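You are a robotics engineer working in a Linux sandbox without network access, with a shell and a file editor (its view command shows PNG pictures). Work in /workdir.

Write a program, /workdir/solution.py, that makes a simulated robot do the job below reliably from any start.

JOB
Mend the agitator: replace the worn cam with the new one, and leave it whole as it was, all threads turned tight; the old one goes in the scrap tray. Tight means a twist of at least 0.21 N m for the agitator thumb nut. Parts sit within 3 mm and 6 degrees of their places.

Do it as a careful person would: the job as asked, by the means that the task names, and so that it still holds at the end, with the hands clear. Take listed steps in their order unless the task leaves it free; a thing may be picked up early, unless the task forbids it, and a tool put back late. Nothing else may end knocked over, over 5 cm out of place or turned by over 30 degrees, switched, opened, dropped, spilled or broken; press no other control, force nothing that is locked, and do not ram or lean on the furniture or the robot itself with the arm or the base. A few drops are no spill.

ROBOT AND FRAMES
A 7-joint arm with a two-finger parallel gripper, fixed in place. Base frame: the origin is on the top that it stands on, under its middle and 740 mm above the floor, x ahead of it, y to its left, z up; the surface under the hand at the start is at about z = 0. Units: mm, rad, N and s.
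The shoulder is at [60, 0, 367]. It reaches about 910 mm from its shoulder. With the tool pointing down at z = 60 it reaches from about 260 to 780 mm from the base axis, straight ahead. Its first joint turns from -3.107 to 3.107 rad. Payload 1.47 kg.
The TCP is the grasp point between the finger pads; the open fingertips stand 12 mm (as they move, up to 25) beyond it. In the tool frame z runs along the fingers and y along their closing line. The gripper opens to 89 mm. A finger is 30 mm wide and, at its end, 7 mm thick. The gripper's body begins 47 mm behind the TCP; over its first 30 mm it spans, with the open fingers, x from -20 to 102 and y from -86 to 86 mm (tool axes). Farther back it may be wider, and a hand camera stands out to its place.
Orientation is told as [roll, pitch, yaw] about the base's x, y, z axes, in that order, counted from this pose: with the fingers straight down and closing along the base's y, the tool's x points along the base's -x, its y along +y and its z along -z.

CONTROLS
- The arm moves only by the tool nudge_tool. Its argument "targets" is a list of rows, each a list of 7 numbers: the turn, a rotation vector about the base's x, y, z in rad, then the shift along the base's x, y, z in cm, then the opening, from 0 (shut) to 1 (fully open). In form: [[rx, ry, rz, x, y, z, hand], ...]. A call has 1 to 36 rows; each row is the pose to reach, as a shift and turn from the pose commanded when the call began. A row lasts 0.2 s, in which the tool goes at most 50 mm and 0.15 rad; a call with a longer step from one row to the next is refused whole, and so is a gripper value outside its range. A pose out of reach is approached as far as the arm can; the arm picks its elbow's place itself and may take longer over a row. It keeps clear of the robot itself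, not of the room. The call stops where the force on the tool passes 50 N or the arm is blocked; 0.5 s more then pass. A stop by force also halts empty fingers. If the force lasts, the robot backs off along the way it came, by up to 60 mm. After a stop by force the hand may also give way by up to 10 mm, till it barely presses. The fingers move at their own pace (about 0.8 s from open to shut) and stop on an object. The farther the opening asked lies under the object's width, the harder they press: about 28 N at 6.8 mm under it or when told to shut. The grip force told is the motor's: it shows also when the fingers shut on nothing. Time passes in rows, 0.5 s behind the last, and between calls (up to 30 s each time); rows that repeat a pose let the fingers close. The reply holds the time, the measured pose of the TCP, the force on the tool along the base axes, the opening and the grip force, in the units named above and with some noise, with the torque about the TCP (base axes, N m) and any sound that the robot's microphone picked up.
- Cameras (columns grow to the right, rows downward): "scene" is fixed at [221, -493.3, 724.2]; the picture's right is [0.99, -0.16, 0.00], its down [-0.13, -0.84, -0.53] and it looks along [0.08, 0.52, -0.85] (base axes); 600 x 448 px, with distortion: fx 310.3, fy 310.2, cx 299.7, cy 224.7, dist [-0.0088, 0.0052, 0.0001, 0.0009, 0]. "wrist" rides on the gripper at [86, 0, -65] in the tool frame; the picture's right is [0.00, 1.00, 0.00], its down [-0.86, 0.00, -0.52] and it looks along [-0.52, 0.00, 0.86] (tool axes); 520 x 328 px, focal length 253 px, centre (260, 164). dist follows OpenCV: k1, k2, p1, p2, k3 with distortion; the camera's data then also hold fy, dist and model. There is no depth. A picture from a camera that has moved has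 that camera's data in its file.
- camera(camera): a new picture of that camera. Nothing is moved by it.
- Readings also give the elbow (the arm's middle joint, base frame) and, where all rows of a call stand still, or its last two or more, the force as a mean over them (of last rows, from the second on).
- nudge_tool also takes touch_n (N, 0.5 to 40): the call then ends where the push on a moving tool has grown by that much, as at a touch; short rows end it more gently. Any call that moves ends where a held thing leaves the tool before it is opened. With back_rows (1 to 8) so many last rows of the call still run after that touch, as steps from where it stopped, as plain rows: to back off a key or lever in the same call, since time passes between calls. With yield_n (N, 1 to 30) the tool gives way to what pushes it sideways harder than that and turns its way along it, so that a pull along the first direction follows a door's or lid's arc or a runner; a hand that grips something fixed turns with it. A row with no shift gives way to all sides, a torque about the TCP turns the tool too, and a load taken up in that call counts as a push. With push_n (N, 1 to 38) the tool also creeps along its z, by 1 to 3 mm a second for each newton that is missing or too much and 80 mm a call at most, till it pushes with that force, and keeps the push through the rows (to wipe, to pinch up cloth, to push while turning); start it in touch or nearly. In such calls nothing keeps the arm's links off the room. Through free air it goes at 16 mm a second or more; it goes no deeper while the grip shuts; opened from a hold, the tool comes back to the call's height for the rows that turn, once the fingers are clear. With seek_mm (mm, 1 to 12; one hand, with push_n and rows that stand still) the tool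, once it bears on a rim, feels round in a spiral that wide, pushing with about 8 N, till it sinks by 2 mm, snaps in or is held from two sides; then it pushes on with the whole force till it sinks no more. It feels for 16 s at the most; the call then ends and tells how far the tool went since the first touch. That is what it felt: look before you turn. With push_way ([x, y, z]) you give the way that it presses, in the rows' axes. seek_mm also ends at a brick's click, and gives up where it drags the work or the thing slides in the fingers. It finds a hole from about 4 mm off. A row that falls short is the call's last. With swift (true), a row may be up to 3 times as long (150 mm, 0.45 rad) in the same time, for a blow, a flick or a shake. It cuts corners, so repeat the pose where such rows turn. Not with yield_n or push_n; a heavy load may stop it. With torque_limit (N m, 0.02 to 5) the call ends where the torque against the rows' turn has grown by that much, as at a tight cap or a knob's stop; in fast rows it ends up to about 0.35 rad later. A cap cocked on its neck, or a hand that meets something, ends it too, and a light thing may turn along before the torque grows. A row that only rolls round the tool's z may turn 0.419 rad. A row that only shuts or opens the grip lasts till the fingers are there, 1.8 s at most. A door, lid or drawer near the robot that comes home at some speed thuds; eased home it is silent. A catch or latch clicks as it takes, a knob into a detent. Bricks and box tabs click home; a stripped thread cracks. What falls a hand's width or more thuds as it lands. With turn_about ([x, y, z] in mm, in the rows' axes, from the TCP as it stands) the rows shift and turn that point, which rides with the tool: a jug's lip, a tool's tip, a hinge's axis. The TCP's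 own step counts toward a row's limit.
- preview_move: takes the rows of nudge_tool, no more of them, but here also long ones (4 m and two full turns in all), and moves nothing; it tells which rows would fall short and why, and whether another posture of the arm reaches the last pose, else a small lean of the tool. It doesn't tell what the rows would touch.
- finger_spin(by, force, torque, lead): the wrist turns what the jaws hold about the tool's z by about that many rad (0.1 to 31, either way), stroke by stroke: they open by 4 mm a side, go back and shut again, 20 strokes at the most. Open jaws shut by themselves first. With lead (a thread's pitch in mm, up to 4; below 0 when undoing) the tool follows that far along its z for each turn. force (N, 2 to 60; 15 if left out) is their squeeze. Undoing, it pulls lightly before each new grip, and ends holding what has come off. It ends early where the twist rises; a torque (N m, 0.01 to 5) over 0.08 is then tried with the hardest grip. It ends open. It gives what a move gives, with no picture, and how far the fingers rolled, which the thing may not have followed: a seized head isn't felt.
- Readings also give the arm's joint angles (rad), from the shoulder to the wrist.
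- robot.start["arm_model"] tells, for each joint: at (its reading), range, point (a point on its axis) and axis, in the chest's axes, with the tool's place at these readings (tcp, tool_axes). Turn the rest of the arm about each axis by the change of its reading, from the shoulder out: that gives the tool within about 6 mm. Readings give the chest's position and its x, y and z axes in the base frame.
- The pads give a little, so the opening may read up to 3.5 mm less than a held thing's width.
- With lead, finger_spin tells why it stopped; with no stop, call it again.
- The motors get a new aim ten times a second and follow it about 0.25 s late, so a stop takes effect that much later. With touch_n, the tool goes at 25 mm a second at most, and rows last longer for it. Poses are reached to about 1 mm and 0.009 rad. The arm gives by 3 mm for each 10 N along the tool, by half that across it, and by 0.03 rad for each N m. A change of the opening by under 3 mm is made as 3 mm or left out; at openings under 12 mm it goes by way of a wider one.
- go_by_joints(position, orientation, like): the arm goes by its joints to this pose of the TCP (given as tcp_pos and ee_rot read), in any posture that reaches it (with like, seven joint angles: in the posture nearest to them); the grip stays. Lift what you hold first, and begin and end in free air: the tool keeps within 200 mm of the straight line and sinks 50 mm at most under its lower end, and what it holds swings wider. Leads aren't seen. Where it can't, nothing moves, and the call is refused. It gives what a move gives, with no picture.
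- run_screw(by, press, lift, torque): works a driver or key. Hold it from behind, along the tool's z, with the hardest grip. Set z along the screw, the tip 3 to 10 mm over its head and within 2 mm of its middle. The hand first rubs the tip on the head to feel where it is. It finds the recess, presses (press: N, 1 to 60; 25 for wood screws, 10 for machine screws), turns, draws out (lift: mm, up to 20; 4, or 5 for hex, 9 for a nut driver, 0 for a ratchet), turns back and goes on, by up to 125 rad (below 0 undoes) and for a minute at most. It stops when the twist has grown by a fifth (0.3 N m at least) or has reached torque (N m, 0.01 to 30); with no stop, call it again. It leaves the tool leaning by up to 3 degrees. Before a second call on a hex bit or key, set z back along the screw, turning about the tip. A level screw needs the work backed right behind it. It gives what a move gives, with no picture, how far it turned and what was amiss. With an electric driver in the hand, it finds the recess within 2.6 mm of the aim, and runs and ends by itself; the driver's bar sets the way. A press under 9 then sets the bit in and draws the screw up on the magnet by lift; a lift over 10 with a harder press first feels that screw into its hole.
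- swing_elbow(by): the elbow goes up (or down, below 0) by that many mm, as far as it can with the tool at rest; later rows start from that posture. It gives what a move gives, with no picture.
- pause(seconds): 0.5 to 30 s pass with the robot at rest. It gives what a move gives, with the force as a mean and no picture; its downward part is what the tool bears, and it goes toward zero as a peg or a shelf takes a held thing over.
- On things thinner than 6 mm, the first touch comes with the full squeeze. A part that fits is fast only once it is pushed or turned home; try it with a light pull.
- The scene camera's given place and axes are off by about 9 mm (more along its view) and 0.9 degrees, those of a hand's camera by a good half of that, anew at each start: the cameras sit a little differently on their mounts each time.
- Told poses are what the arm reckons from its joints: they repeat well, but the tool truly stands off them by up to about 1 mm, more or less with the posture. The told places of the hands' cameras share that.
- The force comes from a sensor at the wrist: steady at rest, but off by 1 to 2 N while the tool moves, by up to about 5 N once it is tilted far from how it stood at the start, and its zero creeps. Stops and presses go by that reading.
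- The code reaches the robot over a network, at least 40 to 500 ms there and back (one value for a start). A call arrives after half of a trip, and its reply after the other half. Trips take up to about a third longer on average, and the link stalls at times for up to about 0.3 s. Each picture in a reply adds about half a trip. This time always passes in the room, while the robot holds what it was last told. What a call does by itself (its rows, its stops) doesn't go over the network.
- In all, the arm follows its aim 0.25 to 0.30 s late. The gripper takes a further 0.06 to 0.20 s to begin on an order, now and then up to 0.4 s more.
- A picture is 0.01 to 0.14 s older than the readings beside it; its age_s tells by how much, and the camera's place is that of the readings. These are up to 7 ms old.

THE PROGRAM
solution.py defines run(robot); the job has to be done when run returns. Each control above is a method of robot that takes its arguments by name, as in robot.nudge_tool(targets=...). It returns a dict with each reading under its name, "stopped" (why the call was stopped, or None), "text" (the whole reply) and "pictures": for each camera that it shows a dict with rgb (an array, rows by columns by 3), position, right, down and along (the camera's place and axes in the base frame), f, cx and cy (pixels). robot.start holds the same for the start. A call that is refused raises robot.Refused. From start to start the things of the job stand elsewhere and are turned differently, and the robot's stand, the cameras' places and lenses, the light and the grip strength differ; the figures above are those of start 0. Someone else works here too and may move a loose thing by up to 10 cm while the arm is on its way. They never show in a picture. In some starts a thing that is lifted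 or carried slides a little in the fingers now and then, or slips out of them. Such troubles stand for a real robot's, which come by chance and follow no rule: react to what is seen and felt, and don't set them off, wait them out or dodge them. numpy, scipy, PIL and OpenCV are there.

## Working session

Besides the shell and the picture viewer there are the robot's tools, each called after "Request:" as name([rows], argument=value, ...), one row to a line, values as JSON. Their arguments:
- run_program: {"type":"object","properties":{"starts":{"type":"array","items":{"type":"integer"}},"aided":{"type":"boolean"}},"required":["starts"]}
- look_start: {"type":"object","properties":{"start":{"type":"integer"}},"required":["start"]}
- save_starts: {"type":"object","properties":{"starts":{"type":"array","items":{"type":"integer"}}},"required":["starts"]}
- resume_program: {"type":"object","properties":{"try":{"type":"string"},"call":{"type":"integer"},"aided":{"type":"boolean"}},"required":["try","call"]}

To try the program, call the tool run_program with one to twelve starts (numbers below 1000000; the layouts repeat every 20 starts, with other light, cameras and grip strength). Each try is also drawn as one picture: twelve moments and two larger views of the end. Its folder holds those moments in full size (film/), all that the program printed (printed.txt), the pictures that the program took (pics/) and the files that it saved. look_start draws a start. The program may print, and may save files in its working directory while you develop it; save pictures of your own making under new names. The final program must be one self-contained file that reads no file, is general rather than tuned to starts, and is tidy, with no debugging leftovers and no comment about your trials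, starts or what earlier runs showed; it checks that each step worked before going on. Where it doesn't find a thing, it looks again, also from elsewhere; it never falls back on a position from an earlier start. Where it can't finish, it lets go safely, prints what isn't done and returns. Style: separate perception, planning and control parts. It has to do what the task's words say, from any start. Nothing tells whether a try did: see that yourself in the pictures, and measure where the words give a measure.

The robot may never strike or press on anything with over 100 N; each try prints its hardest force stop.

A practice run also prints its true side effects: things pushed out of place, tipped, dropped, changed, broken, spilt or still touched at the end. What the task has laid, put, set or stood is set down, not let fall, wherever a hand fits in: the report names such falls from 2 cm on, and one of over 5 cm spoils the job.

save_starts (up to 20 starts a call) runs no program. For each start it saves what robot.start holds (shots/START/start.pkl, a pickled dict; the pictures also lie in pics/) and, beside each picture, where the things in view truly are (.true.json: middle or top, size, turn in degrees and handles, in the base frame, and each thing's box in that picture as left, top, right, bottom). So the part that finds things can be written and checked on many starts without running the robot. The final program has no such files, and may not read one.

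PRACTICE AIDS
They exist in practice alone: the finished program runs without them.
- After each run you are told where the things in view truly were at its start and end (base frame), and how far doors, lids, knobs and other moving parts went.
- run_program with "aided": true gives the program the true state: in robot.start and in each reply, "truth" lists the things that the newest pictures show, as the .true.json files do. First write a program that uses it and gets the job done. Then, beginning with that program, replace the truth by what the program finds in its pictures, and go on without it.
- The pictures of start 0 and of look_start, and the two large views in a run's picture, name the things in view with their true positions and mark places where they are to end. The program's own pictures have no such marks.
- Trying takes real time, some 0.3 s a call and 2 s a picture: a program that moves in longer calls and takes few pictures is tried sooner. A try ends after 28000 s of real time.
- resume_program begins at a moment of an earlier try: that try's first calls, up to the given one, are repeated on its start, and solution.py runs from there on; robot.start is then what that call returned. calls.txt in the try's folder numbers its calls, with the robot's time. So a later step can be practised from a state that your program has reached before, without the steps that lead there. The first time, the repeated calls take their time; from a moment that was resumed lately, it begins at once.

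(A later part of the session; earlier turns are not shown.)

```bash
cd /workdir && cat dev/build.sh && dev/build.sh final && wc solution.py && sed -n 1,420p solution.py
```

```text
#!/bin/sh
cd /workdir; cat src/a_head.py src/a2_parts.py src/[b-z]*.py > dev/sol.py
if [ "$1" = final ]; then cp dev/sol.py solution.py; else cat dev/sol.py dev/harness.py $1 > solution.py; fi
python3 -m py_compile solution.py
 1803  9675 83085 solution.py
"""Mend the agitator: swap its worn cam for the new one and put it together again.

Lengths are in mm, angles in rad, places in the robot's base frame unless said otherwise.
"""
from contextlib import suppress
from dataclasses import dataclass, field, replace
from functools import cache, cached_property

import cv2
import numpy as np
from scipy import ndimage
from scipy.optimize import least_squares
from scipy.spatial.transform import Rotation

# ======================================================================================
# Geometry
# ======================================================================================

UP = np.array([0.0, 0.0, 1.0])
TOOL_DOWN = np.diag([-1.0, 1.0, -1.0])
SHOULDER = np.array([60.0, 0.0, 367.0])
FULL_OPENING = 89.0


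class Trouble(Exception):
    """A step did not work."""


def turn(vector):
    return Rotation.from_rotvec(vector).as_matrix()


def turn_vector(matrix):
    return Rotation.from_matrix(matrix).as_rotvec()


def unit(vectors):
    return vectors / np.maximum(np.linalg.norm(vectors, axis=-1, keepdims=True), 1e-12)


def turn_between(a, b):
    """The shortest turn that takes the unit vector a to b, or to each of an array of them."""
    normal = np.cross(a, b) + [1e-10, 0.0, 0.0]
    return turn(unit(normal) * np.arctan2(np.linalg.norm(normal, axis=-1), b @ a)[..., None])


def wrap(angle, period=2 * np.pi):
    return (angle + period / 2) % period - period / 2


def heading(angle):
    return np.array([np.cos(angle), np.sin(angle), 0.0])


def at_height(point, z):
    return np.array([point[0], point[1], z], float)


def gap(a, b):
    """The level distance between two points."""
    return float(np.hypot(a[0] - b[0], a[1] - b[1]))


def direction(vector):
    return np.arctan2(vector[1], vector[0])


def bearing(point):
    """The direction of a point from the shoulder."""
    return direction(point - SHOULDER)


def spread_out(points, costs, distance, count):
    """Up to count of the cheapest points that lie a distance apart, as (cost, point)."""
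    costs, chosen = np.array(costs, float), []
    while len(chosen) < count and np.isfinite(costs).any():
        best = np.argmin(costs)
        chosen.append((costs[best], points[best]))
        costs[np.linalg.norm((points - points[best])[:, :2], axis=1) < distance] = np.inf
    return chosen


def tool_axes(yaw, lean=0.0):
    """The tool pointing down, leaning about its closing line; above 0 the camera rises."""
    return turn(yaw * UP) @ turn([0.0, lean, 0.0]) @ TOOL_DOWN


def yaw_and_swing(axes):
    """Split tool axes into a yaw and the turn vector that then leans the tool."""
    swing = turn_between(UP, -axes[:, 2])
    return direction(-axes[:, 0] @ swing), turn_vector(swing)


def easy_yaw(point):
    """The yaw at which the wrist joint is in the middle of its range."""
    return bearing(point) + np.pi


def tip_reach(opening):
    """How far the fingertips stand beyond the TCP; the fingers swing on 55 mm links."""
    return np.sqrt(55.0 ** 2 - (opening / 2 - 9.0) ** 2) - 30.0


# ======================================================================================
# The things of the job
# ======================================================================================

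@dataclass(frozen=True)
class Part:
    """A round part of the agitator."""
    name: str
    colour: str
    height: float
    radius: float        # of its top
    foot_radius: float
    hole: float          # radius of its bore
    band: float          # how far down from the top its wall has its colour
    width: float         # what the jaws read on it
    depth: float         # how far the fingertips go down its side; they must keep off the part under it
    seat: float          # height of its foot on the agitator

    @property
    def flat(self):
        """Whether it is a disc that is the same on both faces."""
        return self.height < self.radius


CUP = Part("softener cup", "blue", 76.0, 29.0, 29.0, 25.8, 76.0, 58.0, 33.0, 176.0)
NUT = Part("thumb nut", "steel", 14.0, 15.45, 15.45, 3.95, 14.0, 30.5, 10.3, 199.0)
SEAL = Part("seal", "black", 9.0, 18.2, 18.2, 4.1, 9.0, 35.5, 5.4, 190.0)
WORN_CAM = Part("worn cam", "ochre", 34.0, 21.4, 19.4, 8.25, 12.0, 42.0, 10.5, 156.0)
NEW_CAM = Part("new cam", "green", 34.0, 21.4, 19.4, 8.25, 12.0, 42.0, 11.0, 156.0)

BOARD_HALF, BOARD_TOP = 115.0, 16.0
SKIRT_RADIUS, SKIRT_EDGE = 100.0, 20.0
AUGER_RADIUS, AUGER_FOOT, AUGER_TOP = 48.0, 86.0, 176.0
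STUD_TOP = 206.5
PITCH = 1.25
CUP_DEPTH = 30.0              # from its rim to its floor; from its foot it is deeper
KNURL = np.pi / 5             # the grip on a knurled rim repeats after this turn
TRAY_HALF, TRAY_FLOOR, TRAY_RIM = np.array([80.0, 60.0]), 4.0, 30.0


@dataclass
class Pose:
    """Where a part is: its middle, and its axis from foot to top."""
    middle: np.ndarray
    axis: np.ndarray = field(default_factory=UP.copy)

    @property
    def tilt(self):
        return float(np.arccos(np.clip(self.axis[2], -1, 1)))

    @property
    def upright(self):
        return self.tilt < 0.1

    def into(self, position, axes):
        return Pose((self.middle - position) @ axes, self.axis @ axes)

    def out_of(self, position, axes):
        return Pose(position + axes @ self.middle, axes @ self.axis)


def standing(part, place, floor):
    return Pose(at_height(place, floor + part.height / 2))


@dataclass
class Plate:
    """Where the agitator's board or the tray stands."""
    middle: np.ndarray
    yaw: float

    def local(self, points):
        return (np.asarray(points)[..., :2] - self.middle[:2]) @ turn(self.yaw * UP)[:2, :2]

    def covers(self, points, half):
        return np.all(np.abs(self.local(points)) <= half, axis=-1)


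def ring(radius, z=0.0, count=48):
    """Points on a level circle about the z axis."""
    angles = np.arange(count) * 2 * np.pi / count
    return np.column_stack([radius * np.cos(angles), radius * np.sin(angles), np.full(count, z)])


def outline(part, pose):
    """Points on the rims of a part's top and foot."""
    rims = np.vstack([ring(part.radius, part.height / 2, 24), ring(part.foot_radius, -part.height / 2, 24)])
    return pose.middle + rims @ turn_between(UP, pose.axis).T


def lowest(part, pose):
    return outline(part, pose)[:, 2].min()


def box(xs, ys, zs, step):
    """Points that fill a box."""
    sides = [np.linspace(a, b, int(np.ceil(abs(b - a) / step)) + 1) for a, b in (xs, ys, zs)]
    return np.stack(np.meshgrid(*sides), -1).reshape(-1, 3)


def finger_boxes(opening):
    """The fingers and their knuckles, in the tool frame."""
    half = opening / 2
    return [shape for side in (-1, 1) for shape in (
        box((-15, 15), (side * half, side * (half + 11)), (-20, tip_reach(opening)), 8),
        box((-18, 18), (side * half, side * (half + 42)), (-75, -18), 12))]


# ======================================================================================
# Perception: pictures
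# ======================================================================================

# Hue range (degrees), saturation range and value range of each colour.
COLOURS = {
    "blue": ((190, 240), (0.36, 1.0), (0.06, 2.0)),
    "green": ((110, 175), (0.18, 1.0), (0.08, 2.0)),
    "ochre": ((31, 60), (0.55, 1.0), (0.15, 2.0)),
    "red": ((-25, 9), (0.45, 1.0), (0.12, 2.0)),
    "board": ((20, 50), (0.33, 0.85), (0.33, 2.0)),
    "black": ((-180, 180), (0.0, 0.30), (0.0, 0.40)),
    "steel": ((-180, 180), (0.0, 0.36), (0.12, 2.0)),
    "white": ((-180, 180), (0.0, 0.28), (0.36, 2.0)),
}


class Picture:
    """A picture with its camera.

    mount corrects the told camera by a turn and a shift in its own axes, gains balance its
    white, and hidden marks the pixels that the hand covers.
    """

    def __init__(self, shot, mount=(0.0,) * 6, gains=(1.0,) * 3):
        self.shot = shot
        self.height, self.width = shot["rgb"].shape[:2]
        self.focal = np.array([shot["f"], shot.get("fy", shot["f"])])
        self.middle = np.array([shot["cx"], shot["cy"]]) - 0.5
        self.hidden = np.zeros((self.height, self.width), np.uint8)
        self.remount(np.asarray(mount))
        self.rebalance(gains)

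    def rebalance(self, gains):
        rgb = (np.asarray(self.shot["rgb"]) / 255.0 * gains).astype(np.float32)
        self.smooth = cv2.GaussianBlur(rgb, (0, 0), 0.6)
        self.hsv = cv2.cvtColor(cv2.GaussianBlur(rgb, (0, 0), 1.0), cv2.COLOR_RGB2HSV)
        self.masks = {}

    @cached_property
    def grain(self):
        """The doubled direction of the colour gradient, as long as 1 at a clear edge."""
        across, down = (cv2.Sobel(self.smooth, -1, *order, scale=1 / 8) for order in ((1, 0), (0, 1)))
        uu, vv, uv = (cv2.GaussianBlur((a * b).sum(axis=2), (0, 0), 0.7)
                      for a, b in ((across, across), (down, down), (across, down)))
        noise = max(4 * float(np.median(uu + vv)), 1.5e-4)
        return np.stack([uu - vv, 2 * uv], -1) / (uu + vv + noise)[..., None]

    def remount(self, mount):
        told = np.array([self.shot["right"], self.shot["down"], self.shot["along"]], float).T
        self.axes = told @ turn(mount[:3])
        self.position = np.array(self.shot["position"], float) + told @ mount[3:]

    def project(self, points):
        local = (points - self.position) @ self.axes
        return local[..., :2] / np.maximum(local[..., 2:], 1e-3) * self.focal + self.middle

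    def on_level(self, pixels, z):
        """Where the rays of pixels meet the height z."""
        slopes = (np.asarray(pixels, float) - self.middle) / self.focal
        rays = np.concatenate([slopes, np.ones_like(slopes[..., :1])], -1) @ self.axes.T
        return self.position + rays * (z - self.position[2]) / np.minimum(rays[..., 2:], -1e-3)

    def shows(self, pixels, margin=1.0):
        u, v = pixels[..., 0], pixels[..., 1]
        return ((u >= margin) & (u <= self.width - 1 - margin)
                & (v >= margin) & (v <= self.height - 1 - margin))

    def sees(self, pixels):
        return self.shows(pixels) & (sample(self.hidden, pixels) < 0.5)

    def hide(self, points):
        """Mark what lies behind a convex thing as hidden."""
        points = points[(points - self.position) @ self.axes[:, 2] > 20]
        cv2.fillConvexPoly(self.hidden, cv2.convexHull(self.project(points).astype(np.int32)), 1)

    def mask(self, colour):
        """1 where the picture has a colour, else 0."""
        if colour not in self.masks:
            (hue0, hue1), (sat0, sat1), (val0, val1) = COLOURS[colour]
            hue, sat, val = np.moveaxis(self.hsv, -1, 0)
            self.masks[colour] = (((hue - hue0) % 360 <= hue1 - hue0) & (sat >= sat0) & (sat <= sat1)
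                                  & (val >= val0) & (val <= val1)).astype(np.float32)
        return self.masks[colour]


def sample(image, pixels):
    """An image's values at an array of pixels."""
    flat = np.clip(pixels, -10, 2000).astype(np.float32).reshape(-1, 2)
    rows = np.resize(flat, (len(flat) // 1000 + 1, 1000, 2))
    values = cv2.remap(image.astype(np.float32, copy=False), rows, None, cv2.INTER_LINEAR,
                       borderMode=cv2.BORDER_REPLICATE)
    return values.reshape(-1, *image.shape[2:])[:len(flat)].reshape(pixels.shape[:-1] + image.shape[2:])


def nearest_edges(picture, pixels, normals, reach):
    """The strongest edge within reach pixels along each normal: its pixels and its contrast."""
    step = 0.25
    offsets = np.arange(-reach - 1.0, reach + 1.0 + step / 2, step)
    profiles = sample(picture.smooth, pixels[:, None] + offsets[:, None] * normals[:, None])
    slope = ndimage.gaussian_filter1d(profiles, 2.0, axis=1, order=1, mode="nearest") / step
    strength = np.linalg.norm(slope, axis=2)[:, 3:-3]
    peaks = (strength[:, 1:-1] >= strength[:, :-2]) & (strength[:, 1:-1] > strength[:, 2:])
    best = np.argmax(strength[:, 1:-1] * peaks, axis=1) + 1
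    rows = np.arange(len(pixels))
    before, peak, after = (strength[rows, best + k] for k in (-1, 0, 1))
    shift = np.clip(0.5 * (before - after) / np.minimum(before - 2 * peak + after, -1e-9), -1, 1)
    edges = pixels + (offsets[best + 3] + shift * step)[:, None] * normals
    return edges, peak * (peaks.any(axis=1) & picture.shows(pixels, reach + 2))


def blobs(mask, least_area=12):
    """The pixels of each connected patch of a mask."""
    count, labels, stats, _ = cv2.connectedComponentsWithStats(mask.astype(np.uint8))
    return [np.argwhere(labels == k)[:, ::-1].astype(float)
            for k in range(1, count) if stats[k, cv2.CC_STAT_AREA] >= least_area]


# ======================================================================================
# Perception: things
# ======================================================================================

@dataclass
class Rims:
    """Points on the edges of a round thing, from its middle, with the faces that meet there.

    Points that have no face lie on its wall, which shows as an edge where it is seen edge on.
    """
    points: np.ndarray
    tangents: np.ndarray
    faces: np.ndarray
    walls: np.ndarray

    @classmethod
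    def round(cls, edges, count):
        """edges: (radius, height over the middle, end: +1 top, -1 foot or 0 wall, is it an outer edge)."""
        rows = []
        for radius, height, end, outer in edges:
            spokes = ring(1.0, 0.0, count if radius > 10 else count // 2)
            ups = np.tile(UP, (len(spokes), 1))
            rows.append([spokes * radius + UP * height, np.cross(UP, spokes) if end else ups,
                         end * ups, spokes if outer else end * ups])
        return cls(*(np.vstack(column) for column in zip(*rows)))

    @classmethod
    def of(cls, part, axis, count=32, wall=()):
        """The rims of a part, for one axis or an array of them, and its wall at some shares of its height."""
        half = part.height / 2
        rims = cls.round([(part.radius, half, 1, True), (part.hole, half, 1, False),
                          (part.foot_radius, -half, -1, True), (part.hole, -half, -1, False)]
                         + [(part.radius, half - share * part.band, 0, True) for share in wall], count)
        frames = np.swapaxes(turn_between(UP, axis), -1, -2)
        return cls(*(column @ frames for column in vars(rims).values()))

    def drawn(self, picture, middles):
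        """The rims' pixels, their normals and which of them show, for one middle or an array of them."""
        points = np.asarray(middles)[..., None, :] + self.points
        sight = unit(picture.position - points)
        face, wall, run = (np.sum(sight * way, -1) for way in (self.faces, self.walls, self.tangents))
        facing = np.where(self.faces.any(axis=-1), (face > 0.15) | (wall > 0.25), (abs(wall) < 0.2) & (abs(run) < 0.6))
        pixels = picture.project(points)
        along = unit(picture.project(points + 0.1 * self.tangents) - pixels)
        return pixels, along[..., ::-1] * [1, -1], facing & picture.shows(pixels)


def rim_scores(picture, rims, middles):
    """How well the picture's edges run along the rims, up to 1, for each of many middles.

    All directions of the rims count alike, so that straight edges alone score nothing.
    """
    pixels, normals, shown = rims.drawn(picture, middles)
    doubled = (normals @ [1, 1j]) ** 2
    usual = (doubled * shown).sum(axis=-1, keepdims=True) / (shown.sum(axis=-1, keepdims=True) + 1)
    weights = shown * (1 - (doubled * usual.conj()).real)
    agreement = (doubled * (sample(picture.grain, pixels) @ [1, -1j])).real
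    return (agreement * weights).sum(axis=-1) / np.maximum(weights.sum(axis=-1), 24.0)


def rim_edges(picture, rims, middle, reach):
    """Pair the rim points with the edges near them: points, edge pixels, normals."""
    pixels, normals, shown = rims.drawn(picture, middle)
    edges, contrast = nearest_edges(picture, pixels, normals, reach)
    clear = shown & (contrast > 0.012)
    return rims.points[clear], edges[clear], normals[clear]


def grid_around(middle, reach, step):
    return middle + box((-reach, reach), (-reach, reach), (0, 0), step)


def colour_share(picture, colour, points):
    """The share of the points (the last axis but one) that are seen to have a colour."""
    pixels = picture.project(points)
    return (sample(picture.mask(colour), pixels) * picture.shows(pixels)).mean(axis=-1)


def spot_agitator(pictures):
    """The rough place of the whole agitator: a blue cup over a white skirt on a wooden board."""
    places = box((-900, 900), (-900, 900), (0, 0), 8)
    cup = np.vstack([ring(18, z, 4) for z in (190, 215, 240)])
    skirt = ring(75, 35, 10)
    board = ring(110, BOARD_TOP, 12)
    total, best = np.zeros(len(places)), np.zeros(len(places))
    for picture in pictures:
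        blue, white, wood = (colour_share(picture, colour, places[:, None] + points)
                             for colour, points in (("blue", cup), ("white", skirt), ("board", board)))
        score = (blue + 0.1) * (white + 0.1) * (wood + 0.1)
        total += score
        best = np.maximum(best, score)
```

```bash
cd /workdir && sed -n 420,900p solution.py
```

```text
        best = np.maximum(best, score)
    k = np.argmax(total)
    return places[k] if best[k] > 0.15 else None


def calibrate(views, guess):
    """The hand camera's mount and the agitator's axis, from views of the cup and the skirt.

    The far views come first: they bring the mount near enough to find the cup in the near ones.
    """
    top = CUP.seat + CUP.height
    cup = [(CUP.radius, top, 1, True), (CUP.hole, top, 1, False)]
    skirt = [(SKIRT_RADIUS, SKIRT_EDGE, 1, True)]
    all_rims = Rims.round(cup + skirt + [(CUP.radius, CUP.seat, -1, True)], 72)
    spread = np.array([0.01, 0.01, 0.01, 6.0, 6.0, 6.0, 30.0, 30.0])
    start = np.r_[np.zeros(6), guess[:2]]

    def solve(state, pairs, scale):
        def misfit(trial):
            for view in views:
                view.remount(trial[:6])
            axis = at_height(trial[6:], 0)
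            return np.concatenate([np.sum((view.project(axis + points) - pixels) * normals, axis=1)
                                   for view, points, pixels, normals in pairs] + [(trial - start) / spread])
        fit = least_squares(misfit, state, x_scale=spread, loss="cauchy", f_scale=scale)
        return fit.x, float(np.median(np.abs(misfit(fit.x))))

    def search(view, edges, state, reach):
        rims = Rims.round(edges, 36)
        places = grid_around(at_height(state[6:], 0), reach, reach / 36)
        return (view, rims.points, *rims.drawn(view, places[np.argmax(rim_scores(view, rims, places))])[:2])

    state, error = start, np.inf
    far = [view for view in views if view.position[2] > top + 170]
    for stage, reach in ((far, 54.0), (views, 18.0)):
        state, _ = solve(state, [search(view, edges, state, reach) for view in stage for edges in (cup, skirt)], 3.0)
        for pixels in (2.5, 1.5):
            axis = at_height(state[6:], 0)
            state, error = solve(state, [(view, *rim_edges(view, all_rims, axis, pixels)) for view in stage], 0.4)
    return (state[:6], at_height(state[6:], 0)) if error < 0.4 else None


def white_gains(views, axis):
    """Colour gains that make the agitator's skirt a warm white."""
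    seen = []
    for view in views:
        pixels = view.project(axis + ring(80, 35))
        seen.append(sample(np.asarray(view.shot["rgb"]), pixels)[view.shows(pixels)])
    white = np.median(np.vstack(seen), axis=0)
    return white.mean() / white * [1.02, 1.01, 0.97]


def board_yaw(views, axis):
    """The turn of the square board, within a quarter turn."""
    edge = np.array([turn(k * np.pi / 2 * UP) @ [BOARD_HALF, along, 0.0]
                     for k in range(4) for along in np.linspace(-108, 108, 19)])
    yaws = np.radians(np.arange(-45.0, 45.0))
    score = np.zeros(len(yaws))
    for scale, sign in ((0.96, 1), (1.06, -1)):
        points = at_height(axis, BOARD_TOP) + np.array([edge @ turn(-yaw * UP) for yaw in yaws]) * scale
        score += sign * sum(colour_share(view, "board", points) for view in views)
    return float(yaws[np.argmax(ndimage.gaussian_filter1d(score, 1.5, mode="wrap"))])


def bare_top(views, axis, cells):
    """Which cells are seen to be bare table: those as brown as the top around the board."""
    distance = np.linalg.norm(cells - axis, axis=-1)
    bare = np.zeros(distance.shape, bool)
    for view in views:
        pixels = view.project(cells)
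        seen = view.sees(pixels)
        near = seen & (distance > 170) & (distance < 260)
        if not near.any():
            continue
        rgb = sample(cv2.GaussianBlur(view.smooth, (0, 0), 1.5), pixels)
        hue = wrap(cv2.cvtColor(rgb, cv2.COLOR_RGB2HSV)[..., 0], 360)
        hue -= np.median(hue[near])
        redness = rgb[..., 0] - rgb[..., 1]
        redness /= max(np.median(redness[near]), 1e-3)
        bare |= seen & (hue > -60) & (hue < 10) & (redness > 0.45) & (redness < 2.2)
    labels, _ = ndimage.label(ndimage.binary_opening(ndimage.binary_closing(bare), iterations=2))
    return labels == np.bincount(labels[(distance < 260) & (labels > 0)], minlength=1).argmax()


def find_tray(picture):
    """The red tray and whether all of it is in view, or None."""
    patches = blobs(ndimage.binary_opening(picture.mask("red"), iterations=2), 150)
    best = None
    for pixels in patches:
        points = picture.on_level(pixels, TRAY_RIM - 6)[:, :2]
        (x, y), sides, degrees = cv2.minAreaRect(points.astype(np.float32))
        if min(sides) < 35 or max(sides) > 220 or gap((x, y), picture.position) > 700:
            continue
        yaw = np.radians(degrees) + (np.pi / 2 if sides[1] > sides[0] else 0.0)
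        error = np.abs(np.sort(sides)[::-1] - 2 * TRAY_HALF).max()
        if best is None or error < best[0]:
            best = error, Plate(np.array([x, y, 0.0]), yaw)
    return best and (best[1], best[0] < 16)


def standing_scores(picture, part, middles):
    """How much it looks as if a part stood at each of many middles, by its rims and its top's colour."""
    top = ring((part.radius + part.hole) / 2, part.height / 2, 12)
    colour = np.minimum(colour_share(picture, part.colour, middles[:, None] + top) / 0.6, 1)
    return rim_scores(picture, Rims.of(part, UP), middles) * (0.7 + 0.3 * colour)


def find_standing(picture, part, guess, reach):
    """The part, standing as high as guess does and within reach of it, or None."""
    step = np.linalg.norm(guess.middle - picture.position) / picture.focal[0] * 1.3
    middles = grid_around(guess.middle, reach, step)
    rough = middles[np.argmax(standing_scores(picture, part, middles))]
    middles = grid_around(rough, 2 * step, step / 3)
    scores = standing_scores(picture, part, middles)
    return Pose(middles[np.argmax(scores)]) if scores.max() > 0.45 else None


def fit_pose(pictures, part, guess, level, height, swing):
    """Fit a part's rims to the edges in the pictures; the last three tell how far guess may be off."""
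    freedom = np.array([level, level, height, swing, swing, swing])
    state = np.zeros(6)

    def posed(trial):
        return Pose(guess.middle + trial[:3], turn(trial[3:]) @ guess.axis)

    def misfit(trial, pose, pairs):
        moved = posed(trial)
        frame = turn_between(pose.axis, moved.axis)
        errors = np.concatenate([np.sum((picture.project(moved.middle + points @ frame.T) - pixels) * normals, 1)
                                 for picture, points, pixels, normals in pairs])
        return np.r_[1.5 * errors / (1 + (errors / 0.3) ** 2) ** 0.25, trial / freedom]

    for reach in (2.0, 1.25):
        pose = posed(state)
        pairs = [(picture, *rim_edges(picture, Rims.of(part, pose.axis, 48), pose.middle, reach))
                 for picture in pictures]
        state = least_squares(misfit, state, x_scale=[1, 1, 1, 0.02, 0.02, 0.02], args=(pose, pairs)).x
    return posed(state)


def find_in_hand(picture, part, expected, closing_line):
    """A held part that may have slid or swung between the pads, or None if it is not seen there."""
    steps = box((-10, 10), (0, 0), (-max(0.8 * part.depth, 11), 8), 0.5)
    middles = expected.middle + np.outer(steps[:, 0], np.cross(closing_line, UP)) + np.outer(steps[:, 2], UP)
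    doubt = 0.08 * np.tanh(np.abs(steps[:, 0]) / 2) + 0.1 * np.tanh(np.linalg.norm(steps, axis=1) / 12)
    best = 0.3, None
    for swing in np.arange(-5, 6) / 10:
        axis = turn(closing_line * swing) @ expected.axis
        scores = rim_scores(picture, Rims.of(part, axis), middles) - doubt - 0.15 * np.sqrt(abs(swing))
        if scores.max() > best[0]:
            best = scores.max(), Pose(middles[np.argmax(scores)], axis)
    return best[1]


def patch_scores(picture, part, middles):
    """How much a patch of a part's colour and size stands out on all sides, at each of many middles."""
    inner = middles[:, None] + ring(0.3 * min(part.radius, part.height), 0.0, 6)
    outer = middles[:, None] + ring(np.hypot(part.radius, part.height / 2) + 7.0, 0.0, 12)
    inside, outside = (np.log(sample(picture.smooth, picture.project(points)) + 0.03) for points in (inner, outer))
    contrast = np.linalg.norm(outside - inside.mean(axis=1, keepdims=True), axis=-1)
    return colour_share(picture, part.colour, inner) * np.minimum(np.percentile(contrast, 20, axis=1), 0.5)


def likely_places(pictures, part, surface):
    """The points over a surface that look most like a part: as a patch of colour, or as a ring."""
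    places, costs = [], []
    for scores, rise in ((patch_scores, min(part.height, part.radius)), (standing_scores, part.height / 2)):
        middles = surface + rise * UP
        total, count = np.zeros(len(middles)), 0.5
        for picture in pictures:
            seen = picture.sees(picture.project(middles))
            total[seen] += scores(picture, part, middles[seen])
            count = count + seen
        for cost, place in spread_out(middles, -total / count, 2 * part.radius, 4):
            places.append(place)
            costs.append(cost if cost < -0.08 else np.inf)
    return [place for _, place in spread_out(np.array(places), costs, part.radius, 8)]


def pose_scores(pictures, part, middles, axes):
    """How well each of many poses of a part fits the pictures, by its rims and its colour; 1 at best."""
    top = part.height / 2
    skin = np.vstack([ring((part.radius + part.hole) / 2, top, 16)]
                     + [ring(part.radius - 2, top - part.band * share, 16) for share in (0.2, 0.8)])
    points = middles[:, None] + skin @ np.swapaxes(turn_between(UP, axes), 1, 2)
    rims = Rims.of(part, axes, 32, (0.25, 0.5, 0.75))
    return np.mean([colour_share(picture, part.colour, points) * (0.25 + 0.75 * rim_scores(picture, rims, middles))
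                    for picture in pictures], axis=0)


def find_anyhow(pictures, part, place):
    """The score and the pose of a part that may lie in any way near a place: the best tries are varied."""
    pictures = [picture for picture in pictures if picture.sees(picture.project(place))]
    if not pictures:
        return 0.0, Pose(place)
    random, reach = np.random.default_rng(0), np.array([20.0, 20.0, 15.0]) + part.height / 5
    poses = np.c_[random.uniform(-reach, reach, (3000, 3)), random.normal(size=(3000, 3))]
    for spread in (5.0, 4.0, 3.0, 2.0, 1.5, 1.0, 0.7, 0.5, 0.3):
        poses = np.c_[np.clip(poses[:, :3], -reach, reach), unit(poses[:, 3:])]
        best = poses[np.argsort(-pose_scores(pictures, part, place + poses[:, :3], poses[:, 3:]))[:40]]
        varied = np.repeat(best, 15, axis=0) + random.normal(size=(600, 6)) * spread * np.repeat([1, 0.07], 3)
        varied[::4, 3:] *= -1
        varied[::5, :3] += varied[::5, 3:] * random.normal(size=(120, 1)) * part.height / 3
        poses = np.vstack([best, varied])
    pose = fit_pose(pictures, part, Pose(place + best[0, :3], best[0, 3:]), 1.0, 1.0, 0.05)
    return pose_scores(pictures, part, pose.middle[None], pose.axis[None])[0], pose


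def is_look_alike(pictures, part, pose, score):
    """Whether the seal fits better where the nut seems to be, or the nut where the seal seems to be."""
    if not part.flat:
        return False
    rival_score, rival = find_anyhow(pictures, SEAL if part is NUT else NUT, pose.middle)
    return rival_score > score and np.linalg.norm(rival.middle - pose.middle) < 9.5


def dog_turn(picture, pose):
    """The direction of a cam's four dogs, within a quarter turn; they are duller than its body."""
    angles = direction(picture.position - pose.middle) + np.radians(np.arange(-44.5, 45))
    spokes = np.array([heading(angle) for angle in angles])
    points = np.array([pose.middle + 18.0 * spokes + rise * UP for rise in (-10, -8, -6, -4)])
    dullness = -sample(picture.hsv[..., 1], picture.project(points)).mean(axis=0)
    return float(np.angle(np.sum(dullness * np.exp(4j * angles))) / 4)


# ======================================================================================
# Planning
# ======================================================================================

CELL = 5.0
TALL = 270.0                  # taken for whatever is neither bare table nor a known thing
SILL_FOOT, SILL_DEPTH = 200.0, 50.0   # from this height on, things may stand out this far from a wall
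STAND_TOP = 100.0             # of the robot's own stand
TOUCHING = 100.0              # the cost from which the hand may touch something
PUT_MARGIN = 4.0              # a part's setting down is planned this far over its spot
LEANS = np.arange(-6, 10) / 10
HAND_LENGTH = 247.0           # from the wrist to the TCP
CAMERA_IN_TOOL = np.array([87.0, 0.0, -65.0])
CLEAR_SIGHT = unit(np.array([-0.33, 0.0, 1.0]))   # a ray of the hand camera that passes the fingers
HAND_BODY = np.vstack([box((-45, 45), (-55, 55), (-380, -77), 28),
                       box((-22, 60), (-55, 55), (-77, -47), 25),
                       box((-80, -45), (-25, 25), (-140, -85), 20),
                       box((60, 104), (-22, 22), (-95, -47), 12)])


@dataclass
class Plan:
    """A pose of the tool, the opening that the fingers need there, and from how far over it they come."""
    cost: float
    position: np.ndarray
    axes: np.ndarray
    opening: float
    rise: float = 0.0

    @property
    def over(self):
        return self.position + self.rise * UP


@cache
def hand_points(opening):
    """Points that fill the hand, in the tool frame."""
    return np.vstack(finger_boxes(opening) + [HAND_BODY])


def in_reach(position, axes):
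    """Whether the arm reaches a tool pose without being stretched or folded up."""
    flange = position - HAND_LENGTH * axes[:, 2] - SHOULDER
    wrist = flange - 76.0 * unit(flange - (flange @ axes[:, 2]) * axes[:, 2])
    return np.linalg.norm(wrist) < 640.0 and min(np.hypot(*flange[:2]), gap(position, SHOULDER) + 80) > 245.0


def cramp(plan):
    """The cost of a pose for which the arm has to fold up."""
    return max(0.0, 300.0 - gap(plan.position - HAND_LENGTH * plan.axes[:, 2], SHOULDER)) / 30


def within_reach(position, axes):
    """The nearest position, toward or away from the robot, that is in reach."""
    away = heading(bearing(position)) * (5.0 if gap(position, SHOULDER) < 450 else -5.0)
    tries = (position + k * away for k in range(120))
    return next((point for point in tries if in_reach(point, axes)), position)


def yaws_at(place, phase=None, period=KNURL, play=2.2):
    """The yaws in step with phase that turn the wrist by play at most from its middle, the easiest first."""
    easy = easy_yaw(place)
    first = 0.0 if phase is None else wrap(phase - easy, period)
    rolls = [first + k * period for k in range(-12, 13) if abs(first + k * period) <= play]
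    return [easy + roll for roll in sorted(rolls or [first], key=abs)]


def by_its_ends(pose, axes):
    return abs(pose.axis @ axes[:, 1]) > 0.9


def grip_width(part, pose, axes):
    return part.height if by_its_ends(pose, axes) else part.width


def grasp_position(part, pose, axes):
    """The TCP at which the pads hold a part near its top and the fingertips keep off what it rests on."""
    pad = min(part.depth / 2, 14.0)
    middle = pose.middle
    if pose.tilt < 2.0 and not by_its_ends(pose, axes):
        middle = middle + (part.height / 2 - part.depth + pad) * pose.axis
    floor = max(lowest(part, pose), AUGER_TOP if middle[2] > AUGER_TOP else 0.0) + 1.5
    corner = middle[2] - 15.0 * abs(axes[2, 0]) - pad * abs(axes[2, 2])
    return middle + UP * max(0.0, floor - corner) - axes[:, 2] * (tip_reach(grip_width(part, pose, axes)) - pad)


def grasp_plan(part, pose, axes, spare):
    position = grasp_position(part, pose, axes)
    return Plan(0.0, position, axes, min(grip_width(part, pose, axes) + spare, FULL_OPENING),
                outline(part, pose)[:, 2].max() + 38.0 - position[2])


def gripped(pose, position, axes):
    """A part's pose in the tool frame once the jaws have centred and squared it."""
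    grip = pose.into(position, axes)
    kept = np.array([0.0, 1.0, 0.0] if by_its_ends(pose, axes) else [1.0, 0.0, 1.0])
    return Pose(grip.middle * [1, 0, 1], unit(grip.axis * kept))


def upright_lean(grip):
    """The lean of the tool at which a held part stands upright."""
    return np.arctan2(grip.axis[0], -grip.axis[2])


def resting_tilt(part, tilt):
    """The tilt into which a part settles when it is let go: on its foot, its side or its top."""
    topple = np.arctan2(part.foot_radius, part.height / 2)
    return 0.0 if tilt < topple else np.pi if tilt > np.pi - topple else np.pi / 2


def settled(part, pose, floor):
    """How a part comes to rest that is let go in a pose."""
    tilt = resting_tilt(part, pose.tilt) % (np.pi if part.flat else np.inf)
    axis = np.cos(tilt) * UP + np.sin(tilt) * heading(direction(pose.axis))
    return Pose(pose.middle + UP * (floor - lowest(part, Pose(pose.middle, axis))), axis)


def release_cost(part, grip, lean):
    """How bad it is to let a part go at a lean of the tool: on its foot is best, then on its side."""
    tilt = np.arccos(np.clip(grip.axis[0] * np.sin(lean) - grip.axis[2] * np.cos(lean), -1, 1))
    rest = resting_tilt(part, tilt)
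    unsure = resting_tilt(part, tilt - 0.25) != resting_tilt(part, tilt + 0.25)
    wrong = 0.0 if part.flat and rest == np.pi else rest * (0.5 if part is WORN_CAM else 14.0)
    return wrong + 12.0 * abs(tilt - rest) + 30.0 * unsure + abs(lean)


class Bench:
    """What is known of the table and the things on it."""

    def __init__(self, board):
        self.board = board
        self.tray = None
        self.poses = {}
        self.corner = board.middle[:2] - 750.0
        steps = np.arange(301) * CELL
        x, y = np.meshgrid(self.corner[0] + steps, self.corner[1] + steps, indexing="ij")
        self.cells = np.stack([x, y, np.zeros_like(x)], -1)
        self.stand = (np.abs(x) < 140) & (y > -133) & (y < 219)
        self.table = np.ones(x.shape, bool)
        self.walls = np.array([[-np.inf, -np.inf], [np.inf, np.inf]])

    def set_table(self, bare):
        """The table is what was seen bare, with the low things that stood on it then.

        A wall is taken to stand at each of its edges but the long one on the robot's side.
        """
        table = bare | self.board.covers(self.cells, BOARD_HALF + 25)
        table |= ndimage.binary_dilation(self.stand, iterations=12) & (self.cells[..., 0] > 0)
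        if self.tray:
            table |= self.tray.covers(self.cells, TRAY_HALF + 25)
        labels, _ = ndimage.label(~table)
        self.table = table | (np.bincount(labels.ravel())[labels] * CELL ** 2 < 100.0 ** 2)
        self.walls = np.percentile(self.board.local(self.cells[bare]), [0.7, 99.3], axis=0)
        across = np.argmin(self.walls[1] - self.walls[0])
        self.walls[int(self.board.local(SHOULDER)[across] > 0), across] *= np.inf

    def distances(self, place):
        return np.linalg.norm(self.cells[..., :2] - place[:2], axis=-1)

    def lookup(self, grid, points):
        index = np.clip(np.round((points[..., :2] - self.corner) / CELL).astype(int), 0, len(grid) - 1)
        return grid[index[..., 0], index[..., 1]]

    def on_shaft(self, part):
        middle = self.poses[part].middle
        return gap(middle, self.board.middle) < AUGER_RADIUS + part.radius and middle[2] > AUGER_FOOT

    def in_tray(self, part):
        pose = self.poses[part]
        return self.tray.covers(outline(part, pose), TRAY_HALF + 2).all() and lowest(part, pose) < TRAY_FLOOR + 6

    def ground(self):
        """The height of what a loose part would lie on, for each cell."""
        radius = self.distances(self.board.middle)
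        on_fin = np.abs(np.diff(np.abs(self.board.local(self.cells))))[..., 0] < CELL
        heights = np.where(self.board.covers(self.cells, BOARD_HALF), BOARD_TOP, STAND_TOP * self.stand)
        skirt = np.interp(radius, [AUGER_RADIUS, SKIRT_RADIUS], [36.0, SKIRT_EDGE], AUGER_TOP, 0.0)
        fins = np.interp(radius, [AUGER_RADIUS, SKIRT_RADIUS], [68.0, 34.0], 0.0, 0.0) * on_fin
        heights = np.maximum.reduce([heights, skirt, fins])
        if self.tray:
            heights[self.tray.covers(self.cells, TRAY_HALF + 2)] = TRAY_RIM + PUT_MARGIN
            heights[self.tray.covers(self.cells, TRAY_HALF - 4)] = TRAY_FLOOR
        return heights

    def heights(self, without=None):
        """The height of what stands on each cell."""
        heights = np.where(self.table | self.stand, self.ground(), TALL)
        heights[self.distances(SHOULDER) < 85] = SHOULDER[2]
        heights[self.distances(self.board.middle) < CELL] = STUD_TOP
        for part, pose in self.poses.items():
            if part is not without:
                rims = outline(part, pose)
                near = self.distances(pose.middle) < max(gap(point, pose.middle) for point in rims) + 2
                heights[near] = np.maximum(heights[near], rims[:, 2].max())
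        return heights

    def can_rest(self, part, pose):
        """Whether a part in a pose neither floats nor is sunk in the table."""
        under = self.distances(pose.middle) < np.hypot(part.radius, part.height / 2) + CELL
        return -4.0 < lowest(part, pose) < self.heights(part)[under].max() + 10.0

    def surface(self):
        """Points on the table and on the known things."""
        return (self.cells + self.heights()[..., None] * UP)[self.table & ~self.stand]

    def crowding(self, without):
        """A function that tells how near the hand comes to things at a position of a plan; 0 is roomy."""
        heights = self.heights(without)
        grown = [(ndimage.maximum_filter(heights, cells), weight)
                 for cells, weight in ((1, TOUCHING), (3, TOUCHING), (7, 3.0), (13, 1.0))]

        def cost(plan, position):
            points = position + hand_points(plan.opening) @ plan.axes.T
            local = self.board.local(points)
            to_wall = np.minimum(local - self.walls[0], self.walls[1] - local).min(axis=1)
            if np.any(to_wall < 10.0 + SILL_DEPTH * (points[:, 2] > SILL_FOOT)):
                return np.inf
            depths = [(np.maximum(self.lookup(grid, points) - points[:, 2], 0), weight) for grid, weight in grown]
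            return sum(weight * (1 + np.sqrt(depth.mean())) for depth, weight in depths if depth.any())
        return cost

    def ranked(self, plans, without, most=TOUCHING):
        """The plans that are in reach and not too crowded, with their crowding added; the best first."""
        crowding = self.crowding(without)
        plans = [(plan, crowding(plan, plan.position)) for plan in plans
                 if in_reach(plan.position, plan.axes) and in_reach(plan.over + 10 * UP, plan.axes)]
        plans = [replace(plan, cost=plan.cost + cost + cramp(plan)) for plan, cost in plans
                 if cost < most and crowding(plan, plan.over) < TOUCHING]
        return sorted(plans, key=lambda plan: plan.cost)

    def way_is_free(self, start, plan, held):
        """Whether the hand touches nothing on the straight way from start to over a plan's position."""
        crowding = self.crowding(held)
        return all(crowding(plan, point) < TOUCHING for point in np.linspace(start, plan.over, 20))

    def waypoint(self, position, axes):
        """The nearest position in reach at which the hand can turn without meeting a wall."""
        local = self.board.local(position)
        inward = np.clip(local, self.walls[0] + 175.0, self.walls[1] - 175.0) - local
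        return within_reach(position + turn(self.board.yaw * UP) @ at_height(inward, 0), axes)

    def travel_height(self, way, hand, held):
        """The TCP's height at which points of the hand pass over everything, along a way of tool poses."""
        heights = np.where(self.stand, STAND_TOP, np.maximum(self.heights(held), CUP.height))
        heights = ndimage.maximum_filter(heights, 11)
        return 20.0 + max((self.lookup(heights, position + hand @ axes.T) - hand @ axes[2]).max()
                          for position, axes in way)

    def stack_top(self, without):
        """The height of the stud, or of the parts on it."""
        return max([STUD_TOP] + [pose.middle[2] + part.height / 2 for part, pose in self.poses.items()
                                 if part is not without and self.on_shaft(part)])

    def parking_spots(self, part, avoid=()):
        """Free places on the table for a part, as (cost, place), the best first."""
        heights = self.heights(part)
```

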